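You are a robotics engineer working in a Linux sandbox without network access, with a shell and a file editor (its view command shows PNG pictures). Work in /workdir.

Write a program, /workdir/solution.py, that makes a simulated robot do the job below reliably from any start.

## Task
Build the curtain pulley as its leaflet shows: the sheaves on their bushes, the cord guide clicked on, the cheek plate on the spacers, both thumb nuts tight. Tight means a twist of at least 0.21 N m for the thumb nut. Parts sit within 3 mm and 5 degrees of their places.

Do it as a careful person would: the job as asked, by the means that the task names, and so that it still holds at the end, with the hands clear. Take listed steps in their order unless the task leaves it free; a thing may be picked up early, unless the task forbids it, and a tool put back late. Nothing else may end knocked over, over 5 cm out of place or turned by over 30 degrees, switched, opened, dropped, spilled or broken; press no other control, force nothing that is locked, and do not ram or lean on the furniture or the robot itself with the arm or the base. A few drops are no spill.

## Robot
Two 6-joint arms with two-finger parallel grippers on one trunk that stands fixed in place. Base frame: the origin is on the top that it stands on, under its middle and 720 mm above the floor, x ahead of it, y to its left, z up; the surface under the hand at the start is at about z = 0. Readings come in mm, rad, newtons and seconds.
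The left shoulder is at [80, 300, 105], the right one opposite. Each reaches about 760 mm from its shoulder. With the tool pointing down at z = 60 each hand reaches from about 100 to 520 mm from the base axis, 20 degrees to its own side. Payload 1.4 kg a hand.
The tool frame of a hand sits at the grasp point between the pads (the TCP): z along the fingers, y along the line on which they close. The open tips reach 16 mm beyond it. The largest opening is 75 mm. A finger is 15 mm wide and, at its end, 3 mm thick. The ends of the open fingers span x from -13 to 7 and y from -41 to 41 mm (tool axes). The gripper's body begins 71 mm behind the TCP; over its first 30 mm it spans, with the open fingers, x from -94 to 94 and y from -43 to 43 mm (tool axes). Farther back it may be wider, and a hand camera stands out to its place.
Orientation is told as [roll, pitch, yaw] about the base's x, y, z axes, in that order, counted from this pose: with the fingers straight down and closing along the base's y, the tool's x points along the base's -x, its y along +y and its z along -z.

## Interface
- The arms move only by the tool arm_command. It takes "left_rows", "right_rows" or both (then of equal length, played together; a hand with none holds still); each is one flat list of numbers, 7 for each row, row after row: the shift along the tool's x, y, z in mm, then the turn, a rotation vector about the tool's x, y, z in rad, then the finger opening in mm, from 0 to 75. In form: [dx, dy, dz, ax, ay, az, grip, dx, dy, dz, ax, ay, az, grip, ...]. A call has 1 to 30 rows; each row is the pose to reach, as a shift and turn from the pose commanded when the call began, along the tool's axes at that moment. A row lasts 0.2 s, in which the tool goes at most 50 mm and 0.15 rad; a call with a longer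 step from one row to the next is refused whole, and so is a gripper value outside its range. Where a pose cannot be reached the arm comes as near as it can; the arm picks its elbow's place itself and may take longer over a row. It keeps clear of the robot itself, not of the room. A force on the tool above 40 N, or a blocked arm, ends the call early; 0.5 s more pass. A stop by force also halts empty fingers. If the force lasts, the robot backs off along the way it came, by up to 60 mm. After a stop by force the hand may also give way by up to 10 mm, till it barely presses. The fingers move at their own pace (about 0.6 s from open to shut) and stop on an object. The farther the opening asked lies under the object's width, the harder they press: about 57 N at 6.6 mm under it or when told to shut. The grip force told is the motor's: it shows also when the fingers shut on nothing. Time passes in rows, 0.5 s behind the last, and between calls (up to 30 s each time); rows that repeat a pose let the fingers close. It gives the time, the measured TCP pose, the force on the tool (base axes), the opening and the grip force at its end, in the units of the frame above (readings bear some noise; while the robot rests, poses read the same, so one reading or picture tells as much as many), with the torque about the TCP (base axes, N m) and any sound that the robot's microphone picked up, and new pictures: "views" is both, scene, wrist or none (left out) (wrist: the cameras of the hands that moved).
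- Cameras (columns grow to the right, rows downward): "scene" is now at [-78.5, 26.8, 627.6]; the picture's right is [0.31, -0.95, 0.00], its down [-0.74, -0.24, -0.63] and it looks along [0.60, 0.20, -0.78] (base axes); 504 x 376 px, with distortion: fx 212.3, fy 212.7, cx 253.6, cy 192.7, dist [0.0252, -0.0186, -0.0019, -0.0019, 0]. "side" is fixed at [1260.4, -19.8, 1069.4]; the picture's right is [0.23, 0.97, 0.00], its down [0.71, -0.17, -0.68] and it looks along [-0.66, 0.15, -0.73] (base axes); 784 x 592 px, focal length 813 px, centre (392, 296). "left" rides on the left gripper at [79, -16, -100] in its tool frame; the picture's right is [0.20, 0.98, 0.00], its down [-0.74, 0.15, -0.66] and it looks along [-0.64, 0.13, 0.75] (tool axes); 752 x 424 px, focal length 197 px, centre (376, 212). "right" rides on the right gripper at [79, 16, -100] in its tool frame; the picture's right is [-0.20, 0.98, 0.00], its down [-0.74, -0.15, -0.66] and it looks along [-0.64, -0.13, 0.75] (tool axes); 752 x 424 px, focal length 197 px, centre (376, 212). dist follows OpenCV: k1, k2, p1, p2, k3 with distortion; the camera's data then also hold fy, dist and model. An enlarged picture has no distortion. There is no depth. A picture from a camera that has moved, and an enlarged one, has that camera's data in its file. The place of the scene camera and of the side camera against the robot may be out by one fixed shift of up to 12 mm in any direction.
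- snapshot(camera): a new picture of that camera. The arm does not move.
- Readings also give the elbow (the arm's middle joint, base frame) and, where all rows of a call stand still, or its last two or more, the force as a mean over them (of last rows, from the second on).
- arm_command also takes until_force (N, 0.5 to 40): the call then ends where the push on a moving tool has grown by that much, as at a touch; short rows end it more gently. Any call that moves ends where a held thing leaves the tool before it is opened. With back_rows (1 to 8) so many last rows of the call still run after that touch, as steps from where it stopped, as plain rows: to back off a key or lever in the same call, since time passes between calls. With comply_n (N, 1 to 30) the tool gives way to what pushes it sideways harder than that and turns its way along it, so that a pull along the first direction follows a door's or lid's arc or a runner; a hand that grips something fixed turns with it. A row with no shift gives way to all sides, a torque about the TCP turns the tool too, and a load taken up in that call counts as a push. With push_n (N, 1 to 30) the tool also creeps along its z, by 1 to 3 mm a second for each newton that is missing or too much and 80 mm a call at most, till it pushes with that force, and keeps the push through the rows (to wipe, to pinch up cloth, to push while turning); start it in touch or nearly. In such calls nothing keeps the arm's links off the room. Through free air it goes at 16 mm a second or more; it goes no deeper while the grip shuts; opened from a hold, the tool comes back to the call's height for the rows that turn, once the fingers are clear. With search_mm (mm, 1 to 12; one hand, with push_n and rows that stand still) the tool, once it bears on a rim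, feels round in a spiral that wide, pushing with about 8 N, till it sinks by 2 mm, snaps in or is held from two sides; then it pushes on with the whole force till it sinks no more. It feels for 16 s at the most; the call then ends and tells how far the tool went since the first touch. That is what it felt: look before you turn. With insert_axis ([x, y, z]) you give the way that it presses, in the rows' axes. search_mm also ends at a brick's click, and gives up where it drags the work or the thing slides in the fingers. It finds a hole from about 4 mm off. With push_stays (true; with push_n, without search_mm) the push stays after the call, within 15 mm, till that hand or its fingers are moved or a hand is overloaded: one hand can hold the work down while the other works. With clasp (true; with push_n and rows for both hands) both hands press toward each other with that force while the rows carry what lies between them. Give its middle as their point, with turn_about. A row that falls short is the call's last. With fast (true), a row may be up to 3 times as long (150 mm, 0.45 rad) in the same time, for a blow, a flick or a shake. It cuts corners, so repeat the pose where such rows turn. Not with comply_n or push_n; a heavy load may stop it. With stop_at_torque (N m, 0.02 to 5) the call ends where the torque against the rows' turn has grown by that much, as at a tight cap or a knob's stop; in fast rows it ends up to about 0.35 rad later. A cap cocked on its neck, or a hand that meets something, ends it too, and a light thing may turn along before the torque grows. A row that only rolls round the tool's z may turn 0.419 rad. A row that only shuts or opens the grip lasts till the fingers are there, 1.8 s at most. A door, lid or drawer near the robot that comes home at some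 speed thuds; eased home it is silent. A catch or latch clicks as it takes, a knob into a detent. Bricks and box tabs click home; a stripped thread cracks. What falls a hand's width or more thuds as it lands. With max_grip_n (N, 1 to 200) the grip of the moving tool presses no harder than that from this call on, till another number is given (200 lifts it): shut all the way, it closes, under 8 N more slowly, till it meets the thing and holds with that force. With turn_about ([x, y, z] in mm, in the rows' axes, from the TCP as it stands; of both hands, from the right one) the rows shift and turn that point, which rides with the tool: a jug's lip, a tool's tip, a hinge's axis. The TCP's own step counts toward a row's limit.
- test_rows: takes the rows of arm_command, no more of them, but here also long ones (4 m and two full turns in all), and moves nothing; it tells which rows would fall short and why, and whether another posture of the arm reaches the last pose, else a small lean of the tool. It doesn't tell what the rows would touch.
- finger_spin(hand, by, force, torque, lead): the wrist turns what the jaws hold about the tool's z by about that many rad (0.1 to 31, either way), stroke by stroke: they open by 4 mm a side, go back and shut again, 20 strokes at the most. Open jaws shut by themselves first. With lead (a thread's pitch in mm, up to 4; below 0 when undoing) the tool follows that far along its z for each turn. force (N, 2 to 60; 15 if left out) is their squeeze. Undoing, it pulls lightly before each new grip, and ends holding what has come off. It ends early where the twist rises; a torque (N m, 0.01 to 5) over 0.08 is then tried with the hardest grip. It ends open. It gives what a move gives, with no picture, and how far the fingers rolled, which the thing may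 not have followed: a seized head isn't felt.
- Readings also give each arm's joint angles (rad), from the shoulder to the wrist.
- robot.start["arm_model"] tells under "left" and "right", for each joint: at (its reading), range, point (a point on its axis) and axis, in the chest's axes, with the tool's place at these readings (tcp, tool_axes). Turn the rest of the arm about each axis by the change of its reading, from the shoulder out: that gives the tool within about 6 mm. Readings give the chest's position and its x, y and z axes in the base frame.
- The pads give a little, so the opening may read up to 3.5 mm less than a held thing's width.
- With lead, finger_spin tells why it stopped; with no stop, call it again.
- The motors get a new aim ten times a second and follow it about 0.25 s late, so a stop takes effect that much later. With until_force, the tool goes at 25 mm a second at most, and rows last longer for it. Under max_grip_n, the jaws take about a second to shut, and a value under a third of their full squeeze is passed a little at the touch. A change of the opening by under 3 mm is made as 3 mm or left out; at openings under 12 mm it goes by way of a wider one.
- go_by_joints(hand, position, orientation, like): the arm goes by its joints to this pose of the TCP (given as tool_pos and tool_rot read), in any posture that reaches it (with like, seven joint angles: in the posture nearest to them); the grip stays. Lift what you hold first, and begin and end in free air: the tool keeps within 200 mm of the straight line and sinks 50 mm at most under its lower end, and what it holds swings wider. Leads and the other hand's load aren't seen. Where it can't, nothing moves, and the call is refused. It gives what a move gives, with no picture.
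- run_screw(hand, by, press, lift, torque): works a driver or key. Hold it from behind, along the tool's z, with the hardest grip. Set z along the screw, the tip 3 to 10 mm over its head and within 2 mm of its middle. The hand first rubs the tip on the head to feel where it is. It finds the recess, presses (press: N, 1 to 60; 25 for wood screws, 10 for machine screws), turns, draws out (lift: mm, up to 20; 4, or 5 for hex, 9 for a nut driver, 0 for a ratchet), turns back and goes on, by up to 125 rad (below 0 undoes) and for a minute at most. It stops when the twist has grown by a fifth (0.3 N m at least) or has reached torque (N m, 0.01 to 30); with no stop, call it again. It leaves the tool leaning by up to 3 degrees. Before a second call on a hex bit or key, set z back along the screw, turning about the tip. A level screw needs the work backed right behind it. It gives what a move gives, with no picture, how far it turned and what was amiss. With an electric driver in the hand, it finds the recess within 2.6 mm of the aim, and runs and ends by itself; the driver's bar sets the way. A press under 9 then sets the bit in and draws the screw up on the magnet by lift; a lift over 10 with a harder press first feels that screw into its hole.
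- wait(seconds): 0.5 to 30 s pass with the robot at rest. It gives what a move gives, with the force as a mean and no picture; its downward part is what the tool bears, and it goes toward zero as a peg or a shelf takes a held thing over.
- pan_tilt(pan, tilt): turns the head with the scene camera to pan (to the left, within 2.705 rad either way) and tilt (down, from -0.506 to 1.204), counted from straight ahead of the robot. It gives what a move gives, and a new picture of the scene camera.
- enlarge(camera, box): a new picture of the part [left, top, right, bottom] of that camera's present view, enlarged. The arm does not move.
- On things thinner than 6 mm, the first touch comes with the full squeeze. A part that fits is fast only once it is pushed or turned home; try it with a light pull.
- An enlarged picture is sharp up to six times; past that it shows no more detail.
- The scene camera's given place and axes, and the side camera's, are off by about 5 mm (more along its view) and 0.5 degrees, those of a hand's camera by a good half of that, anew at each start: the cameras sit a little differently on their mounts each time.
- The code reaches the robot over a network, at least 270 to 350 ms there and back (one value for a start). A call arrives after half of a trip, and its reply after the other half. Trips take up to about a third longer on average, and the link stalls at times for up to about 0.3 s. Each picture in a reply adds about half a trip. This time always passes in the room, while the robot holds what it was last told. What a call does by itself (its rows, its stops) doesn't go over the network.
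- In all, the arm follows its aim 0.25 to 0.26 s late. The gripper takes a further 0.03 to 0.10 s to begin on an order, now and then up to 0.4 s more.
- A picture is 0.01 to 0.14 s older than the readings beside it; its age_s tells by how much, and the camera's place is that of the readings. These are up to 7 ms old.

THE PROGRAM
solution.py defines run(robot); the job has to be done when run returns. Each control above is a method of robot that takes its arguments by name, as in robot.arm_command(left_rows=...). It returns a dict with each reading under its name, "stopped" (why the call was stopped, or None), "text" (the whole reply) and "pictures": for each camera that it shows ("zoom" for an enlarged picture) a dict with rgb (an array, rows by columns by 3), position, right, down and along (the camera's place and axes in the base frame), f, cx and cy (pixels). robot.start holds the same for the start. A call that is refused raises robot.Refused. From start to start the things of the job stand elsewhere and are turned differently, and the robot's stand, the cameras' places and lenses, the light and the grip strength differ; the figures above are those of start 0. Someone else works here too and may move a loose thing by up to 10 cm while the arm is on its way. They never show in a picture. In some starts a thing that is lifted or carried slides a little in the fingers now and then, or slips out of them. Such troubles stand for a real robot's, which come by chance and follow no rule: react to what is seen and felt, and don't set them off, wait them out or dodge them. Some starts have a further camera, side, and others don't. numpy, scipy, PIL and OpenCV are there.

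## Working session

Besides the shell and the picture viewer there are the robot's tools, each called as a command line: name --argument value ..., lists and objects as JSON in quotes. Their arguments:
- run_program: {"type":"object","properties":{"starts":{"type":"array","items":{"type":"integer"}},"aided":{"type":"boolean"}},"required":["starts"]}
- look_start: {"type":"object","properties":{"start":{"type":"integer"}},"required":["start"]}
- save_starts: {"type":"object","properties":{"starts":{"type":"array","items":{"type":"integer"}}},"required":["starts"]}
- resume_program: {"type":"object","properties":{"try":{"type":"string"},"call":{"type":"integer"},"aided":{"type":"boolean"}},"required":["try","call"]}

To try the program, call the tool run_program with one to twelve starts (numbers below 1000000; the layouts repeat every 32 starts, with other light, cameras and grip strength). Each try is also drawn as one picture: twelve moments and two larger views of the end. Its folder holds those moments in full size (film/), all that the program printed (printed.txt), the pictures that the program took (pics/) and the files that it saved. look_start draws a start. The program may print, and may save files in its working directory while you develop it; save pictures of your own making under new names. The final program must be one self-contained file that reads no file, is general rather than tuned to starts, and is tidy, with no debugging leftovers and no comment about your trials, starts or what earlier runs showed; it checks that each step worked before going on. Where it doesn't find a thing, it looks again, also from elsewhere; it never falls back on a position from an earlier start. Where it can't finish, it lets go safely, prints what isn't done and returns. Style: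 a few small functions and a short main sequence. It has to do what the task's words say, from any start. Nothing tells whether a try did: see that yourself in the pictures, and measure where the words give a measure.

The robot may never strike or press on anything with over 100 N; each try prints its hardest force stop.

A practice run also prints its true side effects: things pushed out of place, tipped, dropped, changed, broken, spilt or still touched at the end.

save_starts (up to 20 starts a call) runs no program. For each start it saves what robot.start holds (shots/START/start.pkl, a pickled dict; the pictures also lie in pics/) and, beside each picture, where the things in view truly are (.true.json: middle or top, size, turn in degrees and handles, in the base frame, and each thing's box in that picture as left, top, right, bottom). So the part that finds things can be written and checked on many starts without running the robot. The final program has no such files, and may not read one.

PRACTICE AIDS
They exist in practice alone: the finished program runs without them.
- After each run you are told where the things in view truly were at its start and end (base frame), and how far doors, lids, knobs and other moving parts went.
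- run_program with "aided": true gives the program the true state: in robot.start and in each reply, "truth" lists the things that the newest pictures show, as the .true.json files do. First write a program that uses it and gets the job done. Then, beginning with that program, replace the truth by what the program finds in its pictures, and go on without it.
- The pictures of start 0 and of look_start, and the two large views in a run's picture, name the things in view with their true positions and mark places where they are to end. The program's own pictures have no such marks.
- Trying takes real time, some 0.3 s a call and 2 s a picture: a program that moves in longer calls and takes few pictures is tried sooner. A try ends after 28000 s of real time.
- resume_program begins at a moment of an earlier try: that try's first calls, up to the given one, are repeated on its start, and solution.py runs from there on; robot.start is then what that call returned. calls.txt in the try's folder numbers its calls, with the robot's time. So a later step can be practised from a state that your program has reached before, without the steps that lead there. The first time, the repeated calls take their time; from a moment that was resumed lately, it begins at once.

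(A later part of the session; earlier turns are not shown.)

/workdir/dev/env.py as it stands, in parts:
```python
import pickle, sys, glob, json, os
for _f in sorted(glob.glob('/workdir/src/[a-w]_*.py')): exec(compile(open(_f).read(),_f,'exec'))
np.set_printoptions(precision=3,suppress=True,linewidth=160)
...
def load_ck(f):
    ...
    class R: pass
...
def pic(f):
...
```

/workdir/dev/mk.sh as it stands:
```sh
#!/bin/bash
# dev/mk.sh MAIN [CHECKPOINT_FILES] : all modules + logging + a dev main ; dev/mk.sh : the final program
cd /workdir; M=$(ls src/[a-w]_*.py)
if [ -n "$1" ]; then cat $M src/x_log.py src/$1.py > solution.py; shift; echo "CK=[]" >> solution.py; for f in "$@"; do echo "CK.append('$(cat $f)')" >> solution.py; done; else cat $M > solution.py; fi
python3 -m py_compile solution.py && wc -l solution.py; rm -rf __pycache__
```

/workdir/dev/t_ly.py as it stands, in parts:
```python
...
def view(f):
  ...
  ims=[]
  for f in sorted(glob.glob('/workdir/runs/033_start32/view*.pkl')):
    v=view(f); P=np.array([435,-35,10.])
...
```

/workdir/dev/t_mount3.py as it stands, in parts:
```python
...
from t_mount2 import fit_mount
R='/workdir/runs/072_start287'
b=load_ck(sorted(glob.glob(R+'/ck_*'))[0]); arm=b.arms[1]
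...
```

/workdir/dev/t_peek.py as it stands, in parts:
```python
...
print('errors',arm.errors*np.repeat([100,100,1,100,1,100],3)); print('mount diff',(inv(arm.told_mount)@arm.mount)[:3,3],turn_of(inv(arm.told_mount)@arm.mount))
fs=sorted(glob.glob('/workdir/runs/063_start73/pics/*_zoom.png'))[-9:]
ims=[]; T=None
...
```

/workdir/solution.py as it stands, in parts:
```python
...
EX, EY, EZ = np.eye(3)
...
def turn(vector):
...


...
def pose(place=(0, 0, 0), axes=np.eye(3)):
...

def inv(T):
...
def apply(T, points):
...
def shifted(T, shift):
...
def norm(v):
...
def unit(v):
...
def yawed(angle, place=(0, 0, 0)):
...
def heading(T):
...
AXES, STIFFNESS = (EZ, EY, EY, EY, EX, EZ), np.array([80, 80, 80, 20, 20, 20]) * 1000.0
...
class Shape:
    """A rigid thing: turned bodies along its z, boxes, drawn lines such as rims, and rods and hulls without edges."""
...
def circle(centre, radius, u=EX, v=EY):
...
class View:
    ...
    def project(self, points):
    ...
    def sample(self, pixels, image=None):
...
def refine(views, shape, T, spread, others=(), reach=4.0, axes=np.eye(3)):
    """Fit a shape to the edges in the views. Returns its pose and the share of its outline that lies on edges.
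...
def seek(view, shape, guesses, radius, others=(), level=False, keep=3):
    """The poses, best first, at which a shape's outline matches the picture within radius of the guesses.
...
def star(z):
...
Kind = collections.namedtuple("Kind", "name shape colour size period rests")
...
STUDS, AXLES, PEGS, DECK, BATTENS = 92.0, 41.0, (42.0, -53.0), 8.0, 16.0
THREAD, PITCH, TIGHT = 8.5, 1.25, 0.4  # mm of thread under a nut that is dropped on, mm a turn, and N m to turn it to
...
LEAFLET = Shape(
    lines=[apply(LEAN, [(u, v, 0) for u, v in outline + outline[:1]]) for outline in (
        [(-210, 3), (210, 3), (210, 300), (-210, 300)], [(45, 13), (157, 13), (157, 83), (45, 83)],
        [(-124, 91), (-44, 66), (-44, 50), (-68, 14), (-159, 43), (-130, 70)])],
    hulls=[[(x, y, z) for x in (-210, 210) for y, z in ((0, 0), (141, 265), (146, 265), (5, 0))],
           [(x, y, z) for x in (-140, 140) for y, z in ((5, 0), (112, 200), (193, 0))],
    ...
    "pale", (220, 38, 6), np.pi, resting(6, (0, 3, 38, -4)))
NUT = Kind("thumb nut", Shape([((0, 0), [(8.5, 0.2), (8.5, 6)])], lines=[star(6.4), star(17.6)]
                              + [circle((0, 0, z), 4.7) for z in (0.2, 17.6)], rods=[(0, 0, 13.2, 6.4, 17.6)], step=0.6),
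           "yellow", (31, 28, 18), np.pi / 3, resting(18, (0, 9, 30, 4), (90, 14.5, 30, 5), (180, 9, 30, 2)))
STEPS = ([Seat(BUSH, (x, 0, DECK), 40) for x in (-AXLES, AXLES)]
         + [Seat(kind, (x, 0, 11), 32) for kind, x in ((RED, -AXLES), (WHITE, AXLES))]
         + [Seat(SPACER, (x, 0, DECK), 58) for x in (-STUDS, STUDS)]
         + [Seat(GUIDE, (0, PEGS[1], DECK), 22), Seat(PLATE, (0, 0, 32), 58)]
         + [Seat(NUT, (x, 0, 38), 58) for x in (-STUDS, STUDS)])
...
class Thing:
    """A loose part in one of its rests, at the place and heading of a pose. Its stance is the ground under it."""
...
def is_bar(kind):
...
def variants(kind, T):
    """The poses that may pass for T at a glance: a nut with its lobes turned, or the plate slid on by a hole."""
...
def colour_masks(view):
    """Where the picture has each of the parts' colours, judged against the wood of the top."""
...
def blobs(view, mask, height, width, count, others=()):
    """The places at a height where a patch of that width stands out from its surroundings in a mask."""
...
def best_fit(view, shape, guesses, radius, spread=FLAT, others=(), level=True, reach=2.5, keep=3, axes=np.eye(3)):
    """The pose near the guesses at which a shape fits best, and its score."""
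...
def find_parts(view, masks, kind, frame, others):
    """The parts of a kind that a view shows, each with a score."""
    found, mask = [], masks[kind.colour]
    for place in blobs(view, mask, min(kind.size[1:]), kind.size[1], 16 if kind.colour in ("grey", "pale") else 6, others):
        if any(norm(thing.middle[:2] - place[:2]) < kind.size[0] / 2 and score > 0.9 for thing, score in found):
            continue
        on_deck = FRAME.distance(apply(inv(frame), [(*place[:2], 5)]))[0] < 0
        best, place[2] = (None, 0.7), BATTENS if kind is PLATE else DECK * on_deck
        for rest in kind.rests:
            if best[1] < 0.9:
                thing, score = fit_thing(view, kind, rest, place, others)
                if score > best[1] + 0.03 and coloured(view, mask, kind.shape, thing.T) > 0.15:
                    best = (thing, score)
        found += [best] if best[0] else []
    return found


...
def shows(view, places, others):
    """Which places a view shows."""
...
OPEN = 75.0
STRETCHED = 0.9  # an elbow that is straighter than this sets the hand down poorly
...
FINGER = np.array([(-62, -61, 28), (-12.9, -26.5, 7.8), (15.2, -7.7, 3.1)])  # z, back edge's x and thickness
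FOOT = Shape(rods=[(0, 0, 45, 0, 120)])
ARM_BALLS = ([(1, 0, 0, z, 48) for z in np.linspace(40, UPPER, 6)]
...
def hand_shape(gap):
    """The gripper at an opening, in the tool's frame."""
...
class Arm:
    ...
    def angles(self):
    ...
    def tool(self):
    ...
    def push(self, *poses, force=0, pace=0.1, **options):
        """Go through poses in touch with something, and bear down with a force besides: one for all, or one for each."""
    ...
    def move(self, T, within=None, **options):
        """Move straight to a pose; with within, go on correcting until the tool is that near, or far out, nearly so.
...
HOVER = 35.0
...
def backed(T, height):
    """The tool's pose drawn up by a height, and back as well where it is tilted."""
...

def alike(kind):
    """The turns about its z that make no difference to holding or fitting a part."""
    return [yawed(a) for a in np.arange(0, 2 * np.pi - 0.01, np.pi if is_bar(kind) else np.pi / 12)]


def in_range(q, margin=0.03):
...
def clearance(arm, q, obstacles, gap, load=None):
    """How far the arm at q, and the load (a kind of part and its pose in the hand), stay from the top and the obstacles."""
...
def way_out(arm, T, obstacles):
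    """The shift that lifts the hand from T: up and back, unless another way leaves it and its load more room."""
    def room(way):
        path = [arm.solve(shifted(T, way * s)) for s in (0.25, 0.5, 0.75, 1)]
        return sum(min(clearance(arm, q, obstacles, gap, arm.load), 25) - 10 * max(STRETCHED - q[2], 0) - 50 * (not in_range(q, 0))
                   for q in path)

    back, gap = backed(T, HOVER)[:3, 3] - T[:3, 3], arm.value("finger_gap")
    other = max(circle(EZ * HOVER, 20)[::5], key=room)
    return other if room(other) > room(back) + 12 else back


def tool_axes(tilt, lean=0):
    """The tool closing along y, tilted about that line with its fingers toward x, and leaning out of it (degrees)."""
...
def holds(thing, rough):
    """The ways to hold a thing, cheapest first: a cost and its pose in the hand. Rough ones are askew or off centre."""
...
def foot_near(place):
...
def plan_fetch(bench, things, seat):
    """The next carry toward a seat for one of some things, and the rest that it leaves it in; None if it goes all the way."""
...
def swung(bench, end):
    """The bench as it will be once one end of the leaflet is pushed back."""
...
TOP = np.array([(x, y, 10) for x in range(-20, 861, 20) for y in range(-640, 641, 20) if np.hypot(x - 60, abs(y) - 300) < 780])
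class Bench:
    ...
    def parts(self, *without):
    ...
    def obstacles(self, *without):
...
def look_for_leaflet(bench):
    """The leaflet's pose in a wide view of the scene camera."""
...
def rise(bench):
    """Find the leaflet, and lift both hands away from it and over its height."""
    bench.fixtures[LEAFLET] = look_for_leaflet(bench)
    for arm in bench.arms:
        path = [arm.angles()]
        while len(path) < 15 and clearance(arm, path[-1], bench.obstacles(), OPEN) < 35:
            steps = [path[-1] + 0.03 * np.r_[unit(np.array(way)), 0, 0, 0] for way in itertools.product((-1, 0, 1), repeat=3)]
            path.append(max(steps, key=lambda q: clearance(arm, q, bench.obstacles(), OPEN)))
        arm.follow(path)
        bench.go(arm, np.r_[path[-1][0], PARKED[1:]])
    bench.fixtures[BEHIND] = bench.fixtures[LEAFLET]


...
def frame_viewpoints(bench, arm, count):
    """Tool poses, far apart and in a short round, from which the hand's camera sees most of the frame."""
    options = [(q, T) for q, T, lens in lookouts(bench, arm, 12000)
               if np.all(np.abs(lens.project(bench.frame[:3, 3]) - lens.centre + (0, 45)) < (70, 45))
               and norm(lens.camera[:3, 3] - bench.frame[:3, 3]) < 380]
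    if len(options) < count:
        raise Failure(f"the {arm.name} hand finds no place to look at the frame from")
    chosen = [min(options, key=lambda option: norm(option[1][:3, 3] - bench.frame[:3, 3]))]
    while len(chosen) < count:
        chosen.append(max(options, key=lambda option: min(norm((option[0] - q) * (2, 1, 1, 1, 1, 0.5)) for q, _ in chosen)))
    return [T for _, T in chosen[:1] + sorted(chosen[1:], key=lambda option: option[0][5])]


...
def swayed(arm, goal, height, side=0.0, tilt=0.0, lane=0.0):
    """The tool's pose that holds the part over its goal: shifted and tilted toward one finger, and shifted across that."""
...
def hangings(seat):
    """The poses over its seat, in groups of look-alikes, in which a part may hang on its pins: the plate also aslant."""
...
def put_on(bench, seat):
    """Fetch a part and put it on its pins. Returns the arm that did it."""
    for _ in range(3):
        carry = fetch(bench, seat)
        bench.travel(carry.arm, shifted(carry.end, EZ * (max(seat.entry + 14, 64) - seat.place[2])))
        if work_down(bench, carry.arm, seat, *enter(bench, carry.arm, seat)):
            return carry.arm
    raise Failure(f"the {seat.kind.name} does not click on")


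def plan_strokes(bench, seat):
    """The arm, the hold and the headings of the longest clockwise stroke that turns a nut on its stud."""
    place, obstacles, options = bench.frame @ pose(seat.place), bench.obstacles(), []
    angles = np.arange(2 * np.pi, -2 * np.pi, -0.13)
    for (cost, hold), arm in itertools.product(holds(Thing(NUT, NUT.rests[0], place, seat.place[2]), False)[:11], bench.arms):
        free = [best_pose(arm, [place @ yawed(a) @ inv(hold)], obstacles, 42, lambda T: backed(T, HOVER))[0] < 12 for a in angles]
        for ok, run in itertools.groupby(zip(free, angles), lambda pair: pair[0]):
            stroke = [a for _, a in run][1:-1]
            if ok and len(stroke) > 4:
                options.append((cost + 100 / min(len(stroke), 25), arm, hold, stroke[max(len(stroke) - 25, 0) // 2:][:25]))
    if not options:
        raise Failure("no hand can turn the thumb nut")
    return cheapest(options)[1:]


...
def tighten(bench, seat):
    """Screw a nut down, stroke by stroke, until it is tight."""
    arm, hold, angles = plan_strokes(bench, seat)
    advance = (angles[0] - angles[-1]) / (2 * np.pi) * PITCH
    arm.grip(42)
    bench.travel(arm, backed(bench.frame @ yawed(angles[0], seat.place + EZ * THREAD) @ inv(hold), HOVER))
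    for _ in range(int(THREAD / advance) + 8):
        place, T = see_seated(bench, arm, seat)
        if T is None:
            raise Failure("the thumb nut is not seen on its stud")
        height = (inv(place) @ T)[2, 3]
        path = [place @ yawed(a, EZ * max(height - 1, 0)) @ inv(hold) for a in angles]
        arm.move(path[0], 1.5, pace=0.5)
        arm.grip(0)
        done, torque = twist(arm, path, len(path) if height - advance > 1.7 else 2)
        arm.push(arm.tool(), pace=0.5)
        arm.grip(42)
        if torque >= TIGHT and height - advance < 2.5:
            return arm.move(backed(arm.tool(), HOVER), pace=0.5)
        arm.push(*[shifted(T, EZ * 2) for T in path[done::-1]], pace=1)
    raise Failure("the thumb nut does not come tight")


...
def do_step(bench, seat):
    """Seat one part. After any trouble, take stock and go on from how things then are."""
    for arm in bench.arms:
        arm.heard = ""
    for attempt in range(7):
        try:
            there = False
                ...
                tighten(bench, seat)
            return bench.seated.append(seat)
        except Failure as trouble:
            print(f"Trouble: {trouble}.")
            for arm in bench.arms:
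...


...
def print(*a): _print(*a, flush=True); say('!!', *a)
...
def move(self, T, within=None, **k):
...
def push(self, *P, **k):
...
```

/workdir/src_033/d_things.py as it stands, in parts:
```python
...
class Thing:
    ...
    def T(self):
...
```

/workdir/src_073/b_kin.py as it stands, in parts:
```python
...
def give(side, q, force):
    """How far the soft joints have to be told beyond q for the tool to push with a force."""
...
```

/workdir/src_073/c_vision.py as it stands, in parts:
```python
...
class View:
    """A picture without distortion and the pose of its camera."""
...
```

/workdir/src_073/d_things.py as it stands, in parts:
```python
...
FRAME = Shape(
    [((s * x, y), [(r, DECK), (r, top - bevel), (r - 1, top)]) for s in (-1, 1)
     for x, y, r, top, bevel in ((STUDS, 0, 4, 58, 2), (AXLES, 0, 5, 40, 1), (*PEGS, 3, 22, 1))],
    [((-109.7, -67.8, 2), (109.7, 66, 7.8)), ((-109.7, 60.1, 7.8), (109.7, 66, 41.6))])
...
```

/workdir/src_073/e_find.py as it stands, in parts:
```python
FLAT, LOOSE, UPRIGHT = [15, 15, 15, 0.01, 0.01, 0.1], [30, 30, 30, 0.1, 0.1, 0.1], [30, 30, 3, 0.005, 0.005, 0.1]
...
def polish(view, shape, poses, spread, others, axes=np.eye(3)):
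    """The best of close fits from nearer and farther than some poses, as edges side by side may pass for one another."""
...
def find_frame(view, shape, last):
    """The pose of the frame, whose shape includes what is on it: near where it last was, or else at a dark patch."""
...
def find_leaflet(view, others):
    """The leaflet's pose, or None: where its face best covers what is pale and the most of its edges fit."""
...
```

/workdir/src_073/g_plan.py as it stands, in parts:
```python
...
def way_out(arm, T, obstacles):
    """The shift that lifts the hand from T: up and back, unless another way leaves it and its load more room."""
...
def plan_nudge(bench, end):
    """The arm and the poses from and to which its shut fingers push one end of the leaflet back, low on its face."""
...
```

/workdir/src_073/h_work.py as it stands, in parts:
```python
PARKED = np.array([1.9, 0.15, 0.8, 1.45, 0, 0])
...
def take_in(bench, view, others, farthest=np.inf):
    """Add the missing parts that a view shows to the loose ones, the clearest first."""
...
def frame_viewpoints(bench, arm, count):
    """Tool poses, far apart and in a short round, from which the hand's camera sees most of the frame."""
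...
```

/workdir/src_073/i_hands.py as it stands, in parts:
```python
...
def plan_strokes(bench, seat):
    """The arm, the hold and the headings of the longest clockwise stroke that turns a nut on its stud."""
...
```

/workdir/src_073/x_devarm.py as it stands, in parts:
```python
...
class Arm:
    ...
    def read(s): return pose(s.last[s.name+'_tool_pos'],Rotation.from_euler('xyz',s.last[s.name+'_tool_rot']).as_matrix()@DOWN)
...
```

```bash
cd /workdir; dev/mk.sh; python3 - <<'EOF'
import ast,re,collections
s=open('/workdir/solution.py').read(); t=ast.parse(s)
names=[]
for n in ast.walk(t):
    if isinstance(n,(ast.FunctionDef,ast.ClassDef)): names.append(n.name)
for n in t.body:
    if isinstance(n,ast.Assign):
        for x in ast.walk(n.targets[0]):
            if isinstance(x,ast.Name): names.append(x.id)
    if isinstance(n,(ast.Import,ast.ImportFrom)):
        names+=[a.asname or a.name for a in n.names]
for n in names:
    if len(re.findall(r'\b'+n+r'\b',s))<2: print('unused',n)
for f in ast.walk(t):
    if isinstance(f,ast.FunctionDef):
        st={x.id for x in ast.walk(f) if isinstance(x,ast.Name) and isinstance(x.ctx,ast.Store)}|{a.arg for a in f.args.args}
        ld={x.id for x in ast.walk(f) if isinstance(x,ast.Name) and isinstance(x.ctx,ast.Load)}
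        if st-ld-{'_','self'}: print('unused local',f.name,st-ld-{'_'})
L=s.split('\n'); print(collections.Counter(len(l)//5*5 for l in L if len(l)>120))
print([(f.name,f.end_lineno-f.lineno) for f in ast.walk(t) if isinstance(f,ast.FunctionDef) and f.end_lineno-f.lineno>26])
print(len([f for f in ast.walk(t) if isinstance(f,ast.FunctionDef)]))
print([l for l in L if '#' in l])
EOF
grep -l "Traceback" runs/0[5-7]*/printed.txt; grep -h "Stopped" runs/0[5-7]*/printed.txt | cut -c1-90 | sort | uniq -c | sort -rn | head -20; grep -h "Trouble" runs/07[0-3]*/printed.txt | cut -c1-70 | sort | uniq -c | sort -rn | head -30
```

```text
1651 solution.py
Counter({120: 25, 125: 15, 130: 6, 135: 1})
[('refine', 32), ('seek', 29), ('route', 35), ('pick', 28), ('work_down', 29)]
148
['# width: what the fingers meet; tips: how far over the ground the fingertips hold it.', '# period: the turn about its z after which a part looks the same, 0 if round; rests: the upright one first.', "# place: where the part's underside ends up on the frame; entry: the height at which it meets its pins.", 'THREAD, PITCH, TIGHT = 8.5, 1.25, 0.4  # mm of thread under a nut that is dropped on, mm a turn, and N m to turn it to', 'BEHIND = Shape(hulls=[corners((-600, 280, 0), (600, 900, 270))])  # out of sight behind the leaflet: to be kept out of', 'STRETCHED = 0.9  # an elbow that is straighter than this sets the hand down poorly', 'DOUBT = 20.0  # mm of extra room that an arm keeps until its errors are known', "FINGER = np.array([(-62, -61, 28), (-12.9, -26.5, 7.8), (15.2, -7.7, 3.1)])  # z, back edge's x and thickness", "# The arm's own foot, the other arm and the mast, as posts: x, y toward the arm's side, height, and the distance to keep.", "# hold: the part's pose in the open hand; start and end: the tool's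 poses."]
      9 Stopped: the spacer could not be fitted. Not done: spacer, cord guide, cheek plate, thumb 
      6 Stopped: the cheek plate could not be fitted. Not done: cheek plate, thumb nut, thumb nut.
      2 Stopped: the thumb nut could not be fitted. Not done: thumb nut.
      2 Stopped: the bush could not be fitted. Not done: bush, red sheave, white sheave, spacer, s
      1 Stopped: the cord guide could not be fitted. Not done: cord guide, cheek plate, thumb nut,
      1 Stopped: limit. Not done: thumb nut, thumb nut.
      1 Stopped: limit. Not done: red sheave, white sheave, spacer, spacer, cord guide, cheek plat
      1 Stopped: limit. Not done: cord guide, cheek plate, thumb nut, thumb nut.
      9 Trouble: no cheek plate is to be found.
      7 Trouble: the spacer is not where it was.
      7 Trouble: the cheek plate is not where it was.
      6 Trouble: the cord guide is not where it was.
      6 Trouble: the cord guide is not in the hand.
      6 Trouble: no hand can bring the spacer to its seat.
      4 Trouble: there is no room to put the cheek plate down.
      4 Trouble: the cheek plate is out of this hand's reach.
      4 Trouble: no spacer is to be found.
      3 Trouble: the thumb nut did not go on.
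      2 Trouble: the right arm was stopped: stopped in row 5 (right hand): the
      2 Trouble: the left arm was stopped: stopped in row 3 (left hand): the h
      2 Trouble: the left arm was stopped: stopped in row 1 (left hand): the h
      2 Trouble: the hand does not come to rest at the red sheave.
      2 Trouble: no hand can bring the cheek plate to its seat.
      1 Trouble: the thumb nut is not seen on its pins.
      1 Trouble: the right arm was stopped: stopped in row 9 (right hand): the
      1 Trouble: the right arm was stopped: stopped in row 8 (right hand): the
      1 Trouble: the right arm was stopped: stopped in row 26 (right hand): th
      1 Trouble: the right arm was stopped: stopped in row 1 (right hand): the
      1 Trouble: the red sheave did not go on.
      1 Trouble: the left arm was stopped: stopped in row 9 (left hand): the h
      1 Trouble: the left arm was stopped: stopped in row 8 (left hand): the h
      1 Trouble: the left arm was stopped: stopped in row 4 (left hand): the h
      1 Trouble: the cord guide is not seen in the hand.
      1 Trouble: the cheek plate is not seen on its pins.
      1 Trouble: the cheek plate is not in the hand.
      1 Trouble: the cheek plate does not get down to the top.
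      1 Trouble: the bush is not seen in the hand.
```

```bash
cd /workdir; awk 'length>120{print FILENAME":"FNR": "$0}' src/[a-w]_*.py | sed 's/^src\///'
```

```text
b_kin.py:36:     return np.array([L[:3, :3] @ axis @ np.cross(tool[:3, 3] - L[:3, 3], force) for L, axis in zip(chain, AXES)]) / STIFFNESS
c_vision.py:27:         self.points, self.ways, self.sides = np.reshape(points, (-1, 3)), np.reshape(ways, (-1, 3)), np.reshape(self.sides, (-1, 4))
c_vision.py:42:         angle, spread = np.arctan2(toward[:, 1], toward[:, 0]), np.arccos(np.minimum(self.sides[:, 3] / norm(toward), 1))
c_vision.py:68:         rods = np.maximum(np.hypot(points[:, 0] - x, points[:, 1] - y) - r, np.maximum(z0 - points[:, 2], points[:, 2] - z1))
c_vision.py:119:         values = cv2.remap(self.image if image is None else image, p, None, cv2.INTER_LINEAR, None, cv2.BORDER_REPLICATE)
c_vision.py:188:     small = cv2.GaussianBlur(cv2.resize(view.image, None, fx=1 / shrink, fy=1 / shrink, interpolation=cv2.INTER_AREA), (0, 0), 0.6)
d_things.py:59:                               + [circle((0, 0, z), 4.7) for z in (0.2, 17.6)], rods=[(0, 0, 13.2, 6.4, 17.6)], step=0.6),
d_things.py:77:         angle = np.subtract(*(np.arctan2(U[1, 0 if self.upright else 2], U[0, 0 if self.upright else 2]) for U in (T, rest.T)))
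e_find.py:56:     fits = [refine([part], shape, T, spread, others, reach, axes) for T in seek(part, shape, guesses, radius, others, level, keep)]
e_find.py:61:     """The best of close fits from nearer and farther than some poses, as edges side by side may pass for one another."""
e_find.py:63:     fits = [refine([view], shape, shifted(T, ray * s), spread, others, 1, axes) for T, ray in rays for s in (0, -2, 2, -4, 4)]
e_find.py:69:     for place in [last[:3, 3] for _ in range(last is not None)] + list(blobs(view, colour_masks(view)["dark"], DECK, 130, 4)):
e_find.py:89:         scores = view.sample(view.project(apply(face, sheet) + facing[:, None]), pale)[..., 0] @ weights if len(facing) else []
e_find.py:121:         (T, score), (flat, other) = (best_fit(view, kind.shape, variants(kind, G), 15, spread, others, keep=5) for G in (T, flat))
e_find.py:135:     for place in blobs(view, mask, min(kind.size[1:]), kind.size[1], 16 if kind.colour in ("grey", "pale") else 6, others):
e_find.py:154:     boxes = [[int(a) for a in (*corner, *(corner + tile))] for corner in np.minimum(low + cells * (tile - 3), lens.size - tile)]
f_arm.py:21:         edges = [(5.2, 3.2, 14.4), (5.7, 7.75, -12.9), (5.9, 22.9, -49)], [(5.2, 0.2, 15.3), (-7.7, 0, 14), (-46, 0, -41)]
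f_arm.py:105:         """Go through poses in touch with something, and bear down with a force besides: one for all, or one for each."""
g_plan.py:6: # The arm's own foot, the other arm and the mast, as posts: x, y toward the arm's side, height, and the distance to keep.
g_plan.py:32:     """How far the arm at q, and the load (a kind of part and its pose in the hand), stay from the top and the obstacles."""
g_plan.py:93:         return sum(min(clearance(arm, q, obstacles, gap, arm.load), 25) - 10 * max(STRETCHED - q[2], 0) - 50 * (not in_range(q, 0))
g_plan.py:141:             options.append((20 * max(0.2 - slack, 0) + 75 * max(STRETCHED - q[2], 0) ** 2 + abs(q[5]) * 0.5 + 8 * unlucky, T, q, high))
g_plan.py:157:             fetch, start = best_pose(arm, alikes @ inv(hold), obstacles, min(width + 18, OPEN), lambda T: backed(T, HOVER))
g_plan.py:168:     return plan_carry(bench, thing, goals, lambda T: shifted(T, EZ * (max(seat.entry + 14, 64) - seat.place[2])), limit=40)
g_plan.py:200:     return [T for T in poses if is_bar(kind) or abs(rest.T[2, 2]) > 0.99 or T[:3, 2] @ unit(foot_near(spot) - spot) > -0.1]
g_plan.py:204:     """The cheapest way to set a thing down where it lies better for its seat: both carries' cost, the first, and its rest."""
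g_plan.py:223:     """The next carry toward a seat for one of some things, and the rest that it leaves it in; None if it goes all the way."""
g_plan.py:244:     poses = [pose(tips, turn(EZ * a) @ tool_axes(tilt)) @ pose((0, 0, -15)) for tilt in TILTS for a in np.arange(0, 6.2, 0.2)]
h_work.py:4: TOP = np.array([(x, y, 10) for x in range(-20, 861, 20) for y in range(-640, 641, 20) if np.hypot(x - 60, abs(y) - 300) < 780])
h_work.py:69:             steps = [path[-1] + 0.03 * np.r_[unit(np.array(way)), 0, 0, 0] for way in itertools.product((-1, 0, 1), repeat=3)]
h_work.py:138:             near = shows(lens, TOP, [(hand_shape(OPEN), T)] + bench.obstacles()) & (norm(TOP - lens.camera[:3, 3]) < 430)
h_work.py:160:         chosen.append(max(options, key=lambda option: min(norm((option[0] - q) * (2, 1, 1, 1, 1, 0.5)) for q, _ in chosen)))
i_hands.py:101:     """The pose that the held part is to have in its seat, and how far above that it is; the plate, at its higher end."""
i_hands.py:111:     """The tool's pose that holds the part over its goal: shifted and tilted toward one finger, and shifted across that."""
i_hands.py:114:     return pose(apply(goal, EZ * height) + toward * side + across * lane, turn(across * tilt) @ goal[:3, :3]) @ inv(arm.load[1])
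i_hands.py:129:     """Start the held part on its pins: straight, or else slid to and fro over them, tilted or turned, till it catches."""
i_hands.py:169:     The guide looks the same either way up but clicks only one way: if the hardest push brings no click, it is taken off.
i_hands.py:177:                 arm.push(*[swayed(arm, goal, height - 3, 6 * share * side, 0.11 * share * tilt) for side, tilt in rocking],
i_hands.py:208:     """The poses over its seat, in groups of look-alikes, in which a part may hang on its pins: the plate also aslant."""
i_hands.py:223:     fits = [best_fit(view, kind.shape, place @ guesses, 2.5, spread, others, False, reach, 1) for guesses in hangings(seat)]
i_hands.py:268:     """Lower the held part, from where the tool at end holds it, till it or the hand meets the top; leave it in a rest."""
i_hands.py:313:     """Pick up a part for a seat and return the carry to it. First make room for the hand, or lay the part better, if need be."""
i_hands.py:321:         if carry.cost > 22 and not bench.made_way and plan_fetch(swung(bench, end), things, seat)[0].cost < carry.cost - 4:
i_hands.py:347:     for (cost, hold), arm in itertools.product(holds(Thing(NUT, NUT.rests[0], place, seat.place[2]), False)[:11], bench.arms):
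i_hands.py:348:         free = [best_pose(arm, [place @ yawed(a) @ inv(hold)], obstacles, 42, lambda T: backed(T, HOVER))[0] < 12 for a in angles]
i_hands.py:352:                 options.append((cost + 100 / min(len(stroke), 25), arm, hold, stroke[max(len(stroke) - 25, 0) // 2:][:25]))
w_main.py:61:         print(f"Stopped: {trouble}. Not done: {', '.join(seat.kind.name for seat in STEPS if seat not in bench.seated)}.")
```

```bash
cd /workdir; cat > dev/tidy1.py <<'EOF'
import glob,re
F={f.split('/')[-1][0]:f for f in glob.glob('/workdir/src/[a-w]_*.py')}
S={k:open(f).read() for k,f in F.items()}
def sub(k,a,b,n=1):
    assert S[k].count(a)==n,(k,a,S[k].count(a)); S[k]=S[k].replace(a,b)
for k in S: S[k]=S[k].replace("lambda T: backed(T, HOVER)","hover")
for k in S: S[k]=re.sub(r"backed\((target|end|start|tool|arm\.tool\(\)), HOVER\)",r"hover(\1)",S[k])
sub('g','''def alike(kind):''','''def hover(T):
    return backed(T, HOVER)


def over_pins(seat, T):
    """The tool's pose at which a part that it holds in a seat at T is clear of all pins."""
    return shifted(T, EZ * (max(seat.entry + 14, 64) - seat.place[2]))


def alike(kind):''')
sub('g',"backed(T, HOVER)[:3, 3] - T[:3, 3], arm","hover(T)[:3, 3] - T[:3, 3], arm")
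sub('g',"lambda T: shifted(T, EZ * (max(seat.entry + 14, 64) - seat.place[2]))","lambda T: over_pins(seat, T)")
sub('i',"shifted(carry.end, EZ * (max(seat.entry + 14, 64) - seat.place[2]))","over_pins(seat, carry.end)")
sub('i',"backed(bench.frame @ yawed(angles[0], seat.place + EZ * THREAD) @ inv(hold), HOVER)","hover(bench.frame @ yawed(angles[0], seat.place + EZ * THREAD) @ inv(hold))")
sub('b','''    return np.array([L[:3, :3] @ axis @ np.cross(tool[:3, 3] - L[:3, 3], force) for L, axis in zip(chain, AXES)]) / STIFFNESS''',
'''    torques = [L[:3, :3] @ axis @ np.cross(tool[:3, 3] - L[:3, 3], force) for L, axis in zip(chain, AXES)]
    return np.array(torques) / STIFFNESS''')
sub('c','''        self.points, self.ways, self.sides = np.reshape(points, (-1, 3)), np.reshape(ways, (-1, 3)), np.reshape(self.sides, (-1, 4))''',
'''        self.points, self.ways = np.reshape(points, (-1, 3)), np.reshape(ways, (-1, 3))
        self.sides = np.reshape(self.sides, (-1, 4))''')
sub('c','''        angle, spread = np.arctan2(toward[:, 1], toward[:, 0]), np.arccos(np.minimum(self.sides[:, 3] / norm(toward), 1))''',
'''        angle = np.arctan2(toward[:, 1], toward[:, 0])
        spread = np.arccos(np.minimum(self.sides[:, 3] / norm(toward), 1))''')
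sub('c','''        rods = np.maximum(np.hypot(points[:, 0] - x, points[:, 1] - y) - r, np.maximum(z0 - points[:, 2], points[:, 2] - z1))''',
'''        beyond_ends = np.maximum(z0 - points[:, 2], points[:, 2] - z1)
        rods = np.maximum(np.hypot(points[:, 0] - x, points[:, 1] - y) - r, beyond_ends)''')
sub('c','''        values = cv2.remap(self.image if image is None else image, p, None, cv2.INTER_LINEAR, None, cv2.BORDER_REPLICATE)''',
'''        image = self.image if image is None else image
        values = cv2.remap(image, p, None, cv2.INTER_LINEAR, None, cv2.BORDER_REPLICATE)''')
sub('c','''    small = cv2.GaussianBlur(cv2.resize(view.image, None, fx=1 / shrink, fy=1 / shrink, interpolation=cv2.INTER_AREA), (0, 0), 0.6)''',
'''    small = cv2.resize(view.image, None, fx=1 / shrink, fy=1 / shrink, interpolation=cv2.INTER_AREA)
    small = cv2.GaussianBlur(small, (0, 0), 0.6)''')
sub('d','''NUT = Kind("thumb nut", Shape([((0, 0), [(8.5, 0.2), (8.5, 6)])], lines=[star(6.4), star(17.6)]
                              + [circle((0, 0, z), 4.7) for z in (0.2, 17.6)], rods=[(0, 0, 13.2, 6.4, 17.6)], step=0.6),
           "yellow",''','''NUT = Kind("thumb nut", Shape(
    [((0, 0), [(8.5, 0.2), (8.5, 6)])], rods=[(0, 0, 13.2, 6.4, 17.6)],
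    lines=[star(6.4), star(17.6)] + [circle((0, 0, z), 4.7) for z in (0.2, 17.6)], step=0.6),
    "yellow",''')
sub('d','''        angle = np.subtract(*(np.arctan2(U[1, 0 if self.upright else 2], U[0, 0 if self.upright else 2]) for U in (T, rest.T)))''',
'''        axis = 0 if self.upright else 2
        angle = np.arctan2(T[1, axis], T[0, axis]) - np.arctan2(rest.T[1, axis], rest.T[0, axis])''')
sub('e','''    fits = [refine([part], shape, T, spread, others, reach, axes) for T in seek(part, shape, guesses, radius, others, level, keep)]''',
'''    matches = seek(part, shape, guesses, radius, others, level, keep)
    fits = [refine([part], shape, T, spread, others, reach, axes) for T in matches]''')
sub('e',"The best of close fits from nearer and farther than some poses, as edges side by side may pass for one another.","The best of close fits from nearer and farther than some poses, as edges side by side look alike.")
sub('e','''    fits = [refine([view], shape, shifted(T, ray * s), spread, others, 1, axes) for T, ray in rays for s in (0, -2, 2, -4, 4)]
    return max(fits, key=lambda fit: fit[1])''','''    guesses = [shifted(T, ray * s) for T, ray in rays for s in (0, -2, 2, -4, 4)]
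    return max((refine([view], shape, T, spread, others, 1, axes) for T in guesses), key=lambda fit: fit[1])''')
sub('e','''    for place in [last[:3, 3] for _ in range(last is not None)] + list(blobs(view, colour_masks(view)["dark"], DECK, 130, 4)):''',
'''    places = [] if last is None else [last[:3, 3]]
    for place in places + list(blobs(view, colour_masks(view)["dark"], DECK, 130, 4)):''')
sub('e','''        scores = view.sample(view.project(apply(face, sheet) + facing[:, None]), pale)[..., 0] @ weights if len(facing) else []
        covers += [(scores[k], yawed(heading(face), facing[k])) for k in np.argsort(scores)[-12:]]''',
'''        if len(facing):
            scores = view.sample(view.project(apply(face, sheet) + facing[:, None]), pale)[..., 0] @ weights
            covers += [(scores[k], yawed(heading(face), facing[k])) for k in np.argsort(scores)[-12:]]''')
sub('e','''        (T, score), (flat, other) = (best_fit(view, kind.shape, variants(kind, G), 15, spread, others, keep=5) for G in (T, flat))''',
'''        T, score = best_fit(view, kind.shape, variants(kind, T), 15, spread, others, keep=5)
        flat, other = best_fit(view, kind.shape, variants(kind, flat), 15, spread, others, keep=5)''')
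sub('e','''    found, mask = [], masks[kind.colour]
    for place in blobs(view, mask, min(kind.size[1:]), kind.size[1], 16 if kind.colour in ("grey", "pale") else 6, others):''',
'''    found, mask, count = [], masks[kind.colour], 16 if kind.colour in ("grey", "pale") else 6
    for place in blobs(view, mask, min(kind.size[1:]), kind.size[1], count, others):''')
sub('e','''    boxes = [[int(a) for a in (*corner, *(corner + tile))] for corner in np.minimum(low + cells * (tile - 3), lens.size - tile)]''',
'''    origins = np.minimum(low + cells * (tile - 3), lens.size - tile)
    boxes = [[int(a) for a in (*origin, *(origin + tile))] for origin in origins]''')
sub('f','''        edges = [(5.2, 3.2, 14.4), (5.7, 7.75, -12.9), (5.9, 22.9, -49)], [(5.2, 0.2, 15.3), (-7.7, 0, 14), (-46, 0, -41)]
        lines += [(edge + EY * gap / 2) * flip for edge in edges]''','''        lines += [(edge + EY * gap / 2) * flip for edge in FINGER_EDGES]''')
sub('f','''FOOT = Shape(''','''FINGER_EDGES = ([(5.2, 3.2, 14.4), (5.7, 7.75, -12.9), (5.9, 22.9, -49)],
                [(5.2, 0.2, 15.3), (-7.7, 0, 14), (-46, 0, -41)])
FOOT = Shape(''')
sub('f',"Go through poses in touch with something, and bear down with a force besides: one for all, or one for each.","Go through poses in touch with something, and bear down with a force: one for all, or one for each.")
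sub('g',"# The arm's own foot, the other arm and the mast, as posts: x, y toward the arm's side, height, and the distance to keep.","# The arm's own foot, the other arm and the mast, as posts: x, y toward the arm's side, height, distance to keep.")
sub('g',"How far the arm at q, and the load (a kind of part and its pose in the hand), stay from the top and the obstacles.","How far the arm at q, and the load (a kind of part and its pose in the hand), stay from top and obstacles.")
sub('g','''        return sum(min(clearance(arm, q, obstacles, gap, arm.load), 25) - 10 * max(STRETCHED - q[2], 0) - 50 * (not in_range(q, 0))
                   for q in path)''','''        strain = sum(10 * max(STRETCHED - q[2], 0) + 50 * (not in_range(q, 0)) for q in path)
        return sum(min(clearance(arm, q, obstacles, gap, arm.load), 25) for q in path) - strain''')
sub('g','''            options.append((20 * max(0.2 - slack, 0) + 75 * max(STRETCHED - q[2], 0) ** 2 + abs(q[5]) * 0.5 + 8 * unlucky, T, q, high))''',
'''            strain = 20 * max(0.2 - slack, 0) + 75 * max(STRETCHED - q[2], 0) ** 2 + abs(q[5]) * 0.5
            options.append((strain + 8 * unlucky, T, q, high))''')
sub('g','''    return [T for T in poses if is_bar(kind) or abs(rest.T[2, 2]) > 0.99 or T[:3, 2] @ unit(foot_near(spot) - spot) > -0.1]''',
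'''    any_way = is_bar(kind) or abs(rest.T[2, 2]) > 0.99
    return [T for T in poses if any_way or T[:3, 2] @ unit(foot_near(spot) - spot) > -0.1]''')
sub('g',"The cheapest way to set a thing down where it lies better for its seat: both carries' cost, the first, and its rest.","The cheapest way to lay a thing better for its seat: both carries' cost, the first carry, and the new rest.")
sub('g',"The next carry toward a seat for one of some things, and the rest that it leaves it in; None if it goes all the way.","The next carry toward a seat for one of some things, and the rest that it ends in: None at the seat.")
sub('g','''    poses = [pose(tips, turn(EZ * a) @ tool_axes(tilt)) @ pose((0, 0, -15)) for tilt in TILTS for a in np.arange(0, 6.2, 0.2)]''',
'''    poses = [pose(tips, turn(EZ * a) @ tool_axes(tilt)) @ pose((0, 0, -15))
             for tilt in TILTS for a in np.arange(0, 6.2, 0.2)]''')
sub('h','''for y in range(-640, 641, 20) if np.hypot''','''for y in range(-640, 641, 20)
                if np.hypot''')
sub('h','''            steps = [path[-1] + 0.03 * np.r_[unit(np.array(way)), 0, 0, 0] for way in itertools.product((-1, 0, 1), repeat=3)]
            path.append(max(steps, key''','''            path.append(max(path[-1] + steps, key''')
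sub('h','''    bench.fixtures[LEAFLET] = look_for_leaflet(bench)
    for arm''','''    bench.fixtures[LEAFLET] = look_for_leaflet(bench)
    steps = 0.03 * unit(np.array([way + (0, 0, 0) for way in itertools.product((-1, 0, 1), repeat=3)]))
    for arm''')
sub('h','''            near = shows(lens, TOP, [(hand_shape(OPEN), T)] + bench.obstacles()) & (norm(TOP - lens.camera[:3, 3]) < 430)
            options.append((arm, T, near))''','''            seen = shows(lens, TOP, [(hand_shape(OPEN), T)] + bench.obstacles())
            options.append((arm, T, seen & (norm(TOP - lens.camera[:3, 3]) < 430)))''')
sub('h','''    while len(chosen) < count:
        chosen.append(max(options, key=lambda option: min(norm((option[0] - q) * (2, 1, 1, 1, 1, 0.5)) for q, _ in chosen)))''',
'''    weights = (2, 1, 1, 1, 1, 0.5)
    while len(chosen) < count:
        chosen.append(max(options, key=lambda option: min(norm((option[0] - q) * weights) for q, _ in chosen)))''')
sub('i',"The pose that the held part is to have in its seat, and how far above that it is; the plate, at its higher end.","The pose that the held part is to have in its seat, and its height over that; the plate's at its higher end.")
sub('i',"The tool's pose that holds the part over its goal: shifted and tilted toward one finger, and shifted across that.","The tool's pose that holds the part over its goal, shifted and tilted toward one finger and shifted across.")
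sub('i','''    return pose(apply(goal, EZ * height) + toward * side + across * lane, turn(across * tilt) @ goal[:3, :3]) @ inv(arm.load[1])''',
'''    place = apply(goal, EZ * height) + toward * side + across * lane
    return pose(place, turn(across * tilt) @ goal[:3, :3]) @ inv(arm.load[1])''')
sub('i',"Start the held part on its pins: straight, or else slid to and fro over them, tilted or turned, till it catches.","Start the held part on its pins: straight, or else slid to and fro, tilted or turned, till it catches.")
sub('i',"The guide looks the same either way up but clicks only one way: if the hardest push brings no click, it is taken off.","The guide looks the same either way up but clicks only one way: with no click at the hardest push, it is taken off.")
sub('i','''                arm.push(*[swayed(arm, goal, height - 3, 6 * share * side, 0.11 * share * tilt) for side, tilt in rocking],
                         force=forces[0], pace=0.5)''','''                path = [swayed(arm, goal, height - 3, 6 * share * side, 0.11 * share * tilt) for side, tilt in rocking]
                arm.push(*path, force=forces[0], pace=0.5)''')
sub('i',"The poses over its seat, in groups of look-alikes, in which a part may hang on its pins: the plate also aslant.","The poses over its seat, in groups of look-alikes, in which a part may hang on its pins; the plate aslant too.")
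sub('i','''    fits = [best_fit(view, kind.shape, place @ guesses, 2.5, spread, others, False, reach, 1) for guesses in hangings(seat)]''',
'''    fits = [best_fit(view, kind.shape, place @ group, 2.5, spread, others, False, reach, 1) for group in hangings(seat)]''')
sub('i',"Lower the held part, from where the tool at end holds it, till it or the hand meets the top; leave it in a rest.","Lower the held part by the tool's pose end till it or the hand meets the top, and leave it in a rest.")
sub('i',"Pick up a part for a seat and return the carry to it. First make room for the hand, or lay the part better, if need be.","Pick up a part for a seat and return the carry to it. If need be, first make room or lay the part better.")
sub('i','''        if carry.cost > 22 and not bench.made_way and plan_fetch(swung(bench, end), things, seat)[0].cost < carry.cost - 4:''',
'''        cramped = carry.cost > 22 and not bench.made_way
        if cramped and plan_fetch(swung(bench, end), things, seat)[0].cost < carry.cost - 4:''')
sub('i','''    angles = np.arange(2 * np.pi, -2 * np.pi, -0.13)
    for (cost, hold), arm in itertools.product(holds(Thing(NUT, NUT.rests[0], place, seat.place[2]), False)[:11], bench.arms):''',
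'''    angles, nut = np.arange(2 * np.pi, -2 * np.pi, -0.13), Thing(NUT, NUT.rests[0], place, seat.place[2])
    for (cost, hold), arm in itertools.product(holds(nut, False)[:11], bench.arms):''')
sub('i','''                options.append((cost + 100 / min(len(stroke), 25), arm, hold, stroke[max(len(stroke) - 25, 0) // 2:][:25]))''',
'''                stroke = stroke[max(len(stroke) - 25, 0) // 2:][:25]
                options.append((cost + 100 / len(stroke), arm, hold, stroke))''')
sub('i','''            return arm.move(hover(arm.tool()), pace=0.5)
''','''            arm.move(hover(arm.tool()), pace=0.5)
            print(f"The thumb nut is tight at {torque:.2f} N m.")
            return
''')
sub('w','''        print(f"Stopped: {trouble}. Not done: {', '.join(seat.kind.name for seat in STEPS if seat not in bench.seated)}.")''',
'''        left = ", ".join(seat.kind.name for seat in STEPS if seat not in bench.seated)
        print(f"Stopped: {trouble}. Not done: {left}.")''')
sub('w','''            return bench.seated.append(seat)
        except Failure as trouble:''','''            bench.seated.append(seat)
            return
        except (Failure, bench.robot.Refused) as trouble:''')
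S['a']='''"""Builds the curtain pulley: bushes, sheaves, spacers, cord guide, cheek plate and thumb nuts, in that order.

The scene camera finds the frame, the leaflet and the parts. Each hand then learns its own errors from looks at its
fingers and at the frame. Every part is gripped, put on its pins and checked by sight, by fitting the edges of its shape
to the hand camera's picture. After any trouble the bench is surveyed afresh. Units are mm, rad and newtons.
"""
'''+S['a']
for k,t in dict(b="The arm's geometry",c="Shapes, views and fitting the one to the other",d="The parts and their seats",e="Finding things in pictures",f="Moving an arm",g="Planning grips, carries and routes",h="Surveying the bench and tuning the arms",i="Handling the parts",w="The job").items():
    assert S[k].startswith('\n\n'); S[k]='\n\n# ---- %s ----\n\n'%t+('\n' if S[k][2:].startswith(('def','class')) else '')+S[k][2:]
for k,f in F.items(): open(f,'w').write(S[k])
EOF
python3 dev/tidy1.py && dev/mk.sh && awk 'length>120{print FNR": "$0}' solution.py; grep -n "HOVER" solution.py; grep -n "hover\b" solution.py | wc -l; diff <(cat src_073/[a-w]_*.py) solution.py | grep -c '^>'
```

```text
1714 solution.py
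772:HOVER = 35.0
790:    return backed(T, HOVER)
873:    other = max(circle(EZ * HOVER, 20)[::5], key=room)
1486:    bench.travel(carry.arm, backed(carry.start, HOVER + 10))
1557:    arm.move(backed(start, 2 * HOVER), pace=0.5)
13
134
```

```bash
cd /workdir/dev; cat > t_same.py <<'EOF'
import sys,hashlib
src=sys.argv[1]
exec(open('env.py').read().replace('/workdir/src/[a-w]','/workdir/%s/[a-w]'%src))
def show(tag,x): print(tag,hashlib.md5(np.round(np.array(x,float),4).tobytes()).hexdigest()[:8])
for R in ('073_start287','072_start393'):
    R='/workdir/runs/'+R; b=load_ck(sorted(glob.glob(R+'/ck_*'))[0])
    for seat in STEPS[1::2]+STEPS[6:7]:
        c,r=plan_fetch(b,[t for t in b.loose if t.kind is seat.kind],seat)
        if c.arm: show(seat.kind.name,[c.start,c.end,c.hold]); c.arm.load=(seat.kind,c.hold); show('out',way_out(c.arm,c.start,b.obstacles())); show('sw',swayed(c.arm,b.frame,3,1,.1,2)); c.arm.load=None
    a,h,s=plan_strokes(b,STEPS[-1]); show('strokes',s); show('h',h)
    show('nudge',plan_nudge(b,-1)[1:]); show('vp',frame_viewpoints(b,b.arms[0],6)); show('give',give(1,PARKED,EZ))
    enc,f,c,cam=pickle.load(open(sorted(glob.glob(R+'/view*.pkl'))[0],'rb'))
    v=View(dict(rgb=cv2.imdecode(enc,1),f=f,cx=c[0]+.5,cy=c[1]+.5,position=cam[:3,3],right=cam[:3,0],down=cam[:3,1],along=cam[:3,2]))
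    show('frame',find_frame(v,FRAME,None)); show('frame2',find_frame(v,FRAME,b.frame))
    b.loose=[]; b.seated=[]; take_in(b,v,[]); show('things %d'%len(b.loose),[t.T for t in b.loose])
    w=View(pic(sorted(glob.glob(R+'/pics/*_zoom.png'))[0])); show('leaf',find_leaflet(w,[]))
    t=b.loose[0]; show('polish',polish(v,t.kind.shape,[t.T],FLAT,[])[0]); show('hand',hand_shape(30.).points)
EOF
(OMP_NUM_THREADS=1 python3 t_same.py src > /tmp/a.txt 2>&1 & OMP_NUM_THREADS=1 python3 t_same.py src_073 > /tmp/b.txt 2>&1; wait); wc -l /tmp/a.txt; diff /tmp/a.txt /tmp/b.txt && echo same; tail -3 /tmp/a.txt; grep -n "def rise" -A14 ../src/h_work.py; grep -n "def explore" -A22 ../src/h_work.py
```

```text
58 /tmp/a.txt
same
leaf 35ef9a61
polish 02302ecc
hand 4f3cc2ed
66:def rise(bench):
67-    """Find the leaflet, and lift both hands away from it and over its height."""
68-    bench.fixtures[LEAFLET] = look_for_leaflet(bench)
69-    steps = 0.03 * unit(np.array([way + (0, 0, 0) for way in itertools.product((-1, 0, 1), repeat=3)]))
70-    for arm in bench.arms:
71-        path = [arm.angles()]
72-        while len(path) < 15 and clearance(arm, path[-1], bench.obstacles(), OPEN) < 35:
73-            path.append(max(path[-1] + steps, key=lambda q: clearance(arm, q, bench.obstacles(), OPEN)))
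74-        arm.follow(path)
75-        bench.go(arm, np.r_[path[-1][0], PARKED[1:]])
76-    bench.fixtures[BEHIND] = bench.fixtures[LEAFLET]
77-
78-
79-def take_in(bench, view, others, farthest=np.inf):
80-    """Add the missing parts that a view shows to the loose ones, the clearest first."""
131:def explore(bench, shown):
132-    """Look for missing parts with the hands' cameras, first near a missed one and out of the scene camera's sight."""
133-    wanted = np.where(shown, 0.1, 1.0) * np.exp(-(norm(TOP - bench.frame[:3, 3]) / 480) ** 6)
134-    for place in bench.misses[-1:]:
135-        wanted *= 1 + 20 * (norm(TOP - place) < 130)
136-    for shape, T in bench.obstacles():
137-        wanted *= shape.distance(apply(inv(T), TOP)) > 5
138-    options = []
139-    for arm in bench.arms:
140-        for _, T, lens in lookouts(bench, arm, 600):
141-            seen = shows(lens, TOP, [(hand_shape(OPEN), T)] + bench.obstacles())
142-            options.append((arm, T, seen & (norm(TOP - lens.camera[:3, 3]) < 430)))
143-    for _ in range(10):
144-        if not bench.missing():
145-            break
146-        arm, T, near = max(options, key=lambda option: wanted @ option[2])
147-        arm.grip(OPEN)
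148-        bench.travel(arm, T)
149-        arm.lens.camera = arm.tool() @ arm.mount
150-        take_in(bench, panorama(bench.robot, arm.name, arm.lens, TOP[near], 2.5), [arm.hand()], 500)
151-        wanted[near] *= 0.05
152-
153-
```

```bash
cd /workdir; dev/mk.sh; cp -r src src_074; cp solution.py solution_074.py; md5sum solution.py; grep -nE "open\(|pickle|import os|truth|say\(" solution.py
```

```text
1714 solution.py
f49f6a7f00e730c8175b339832df00f3  solution.py
```

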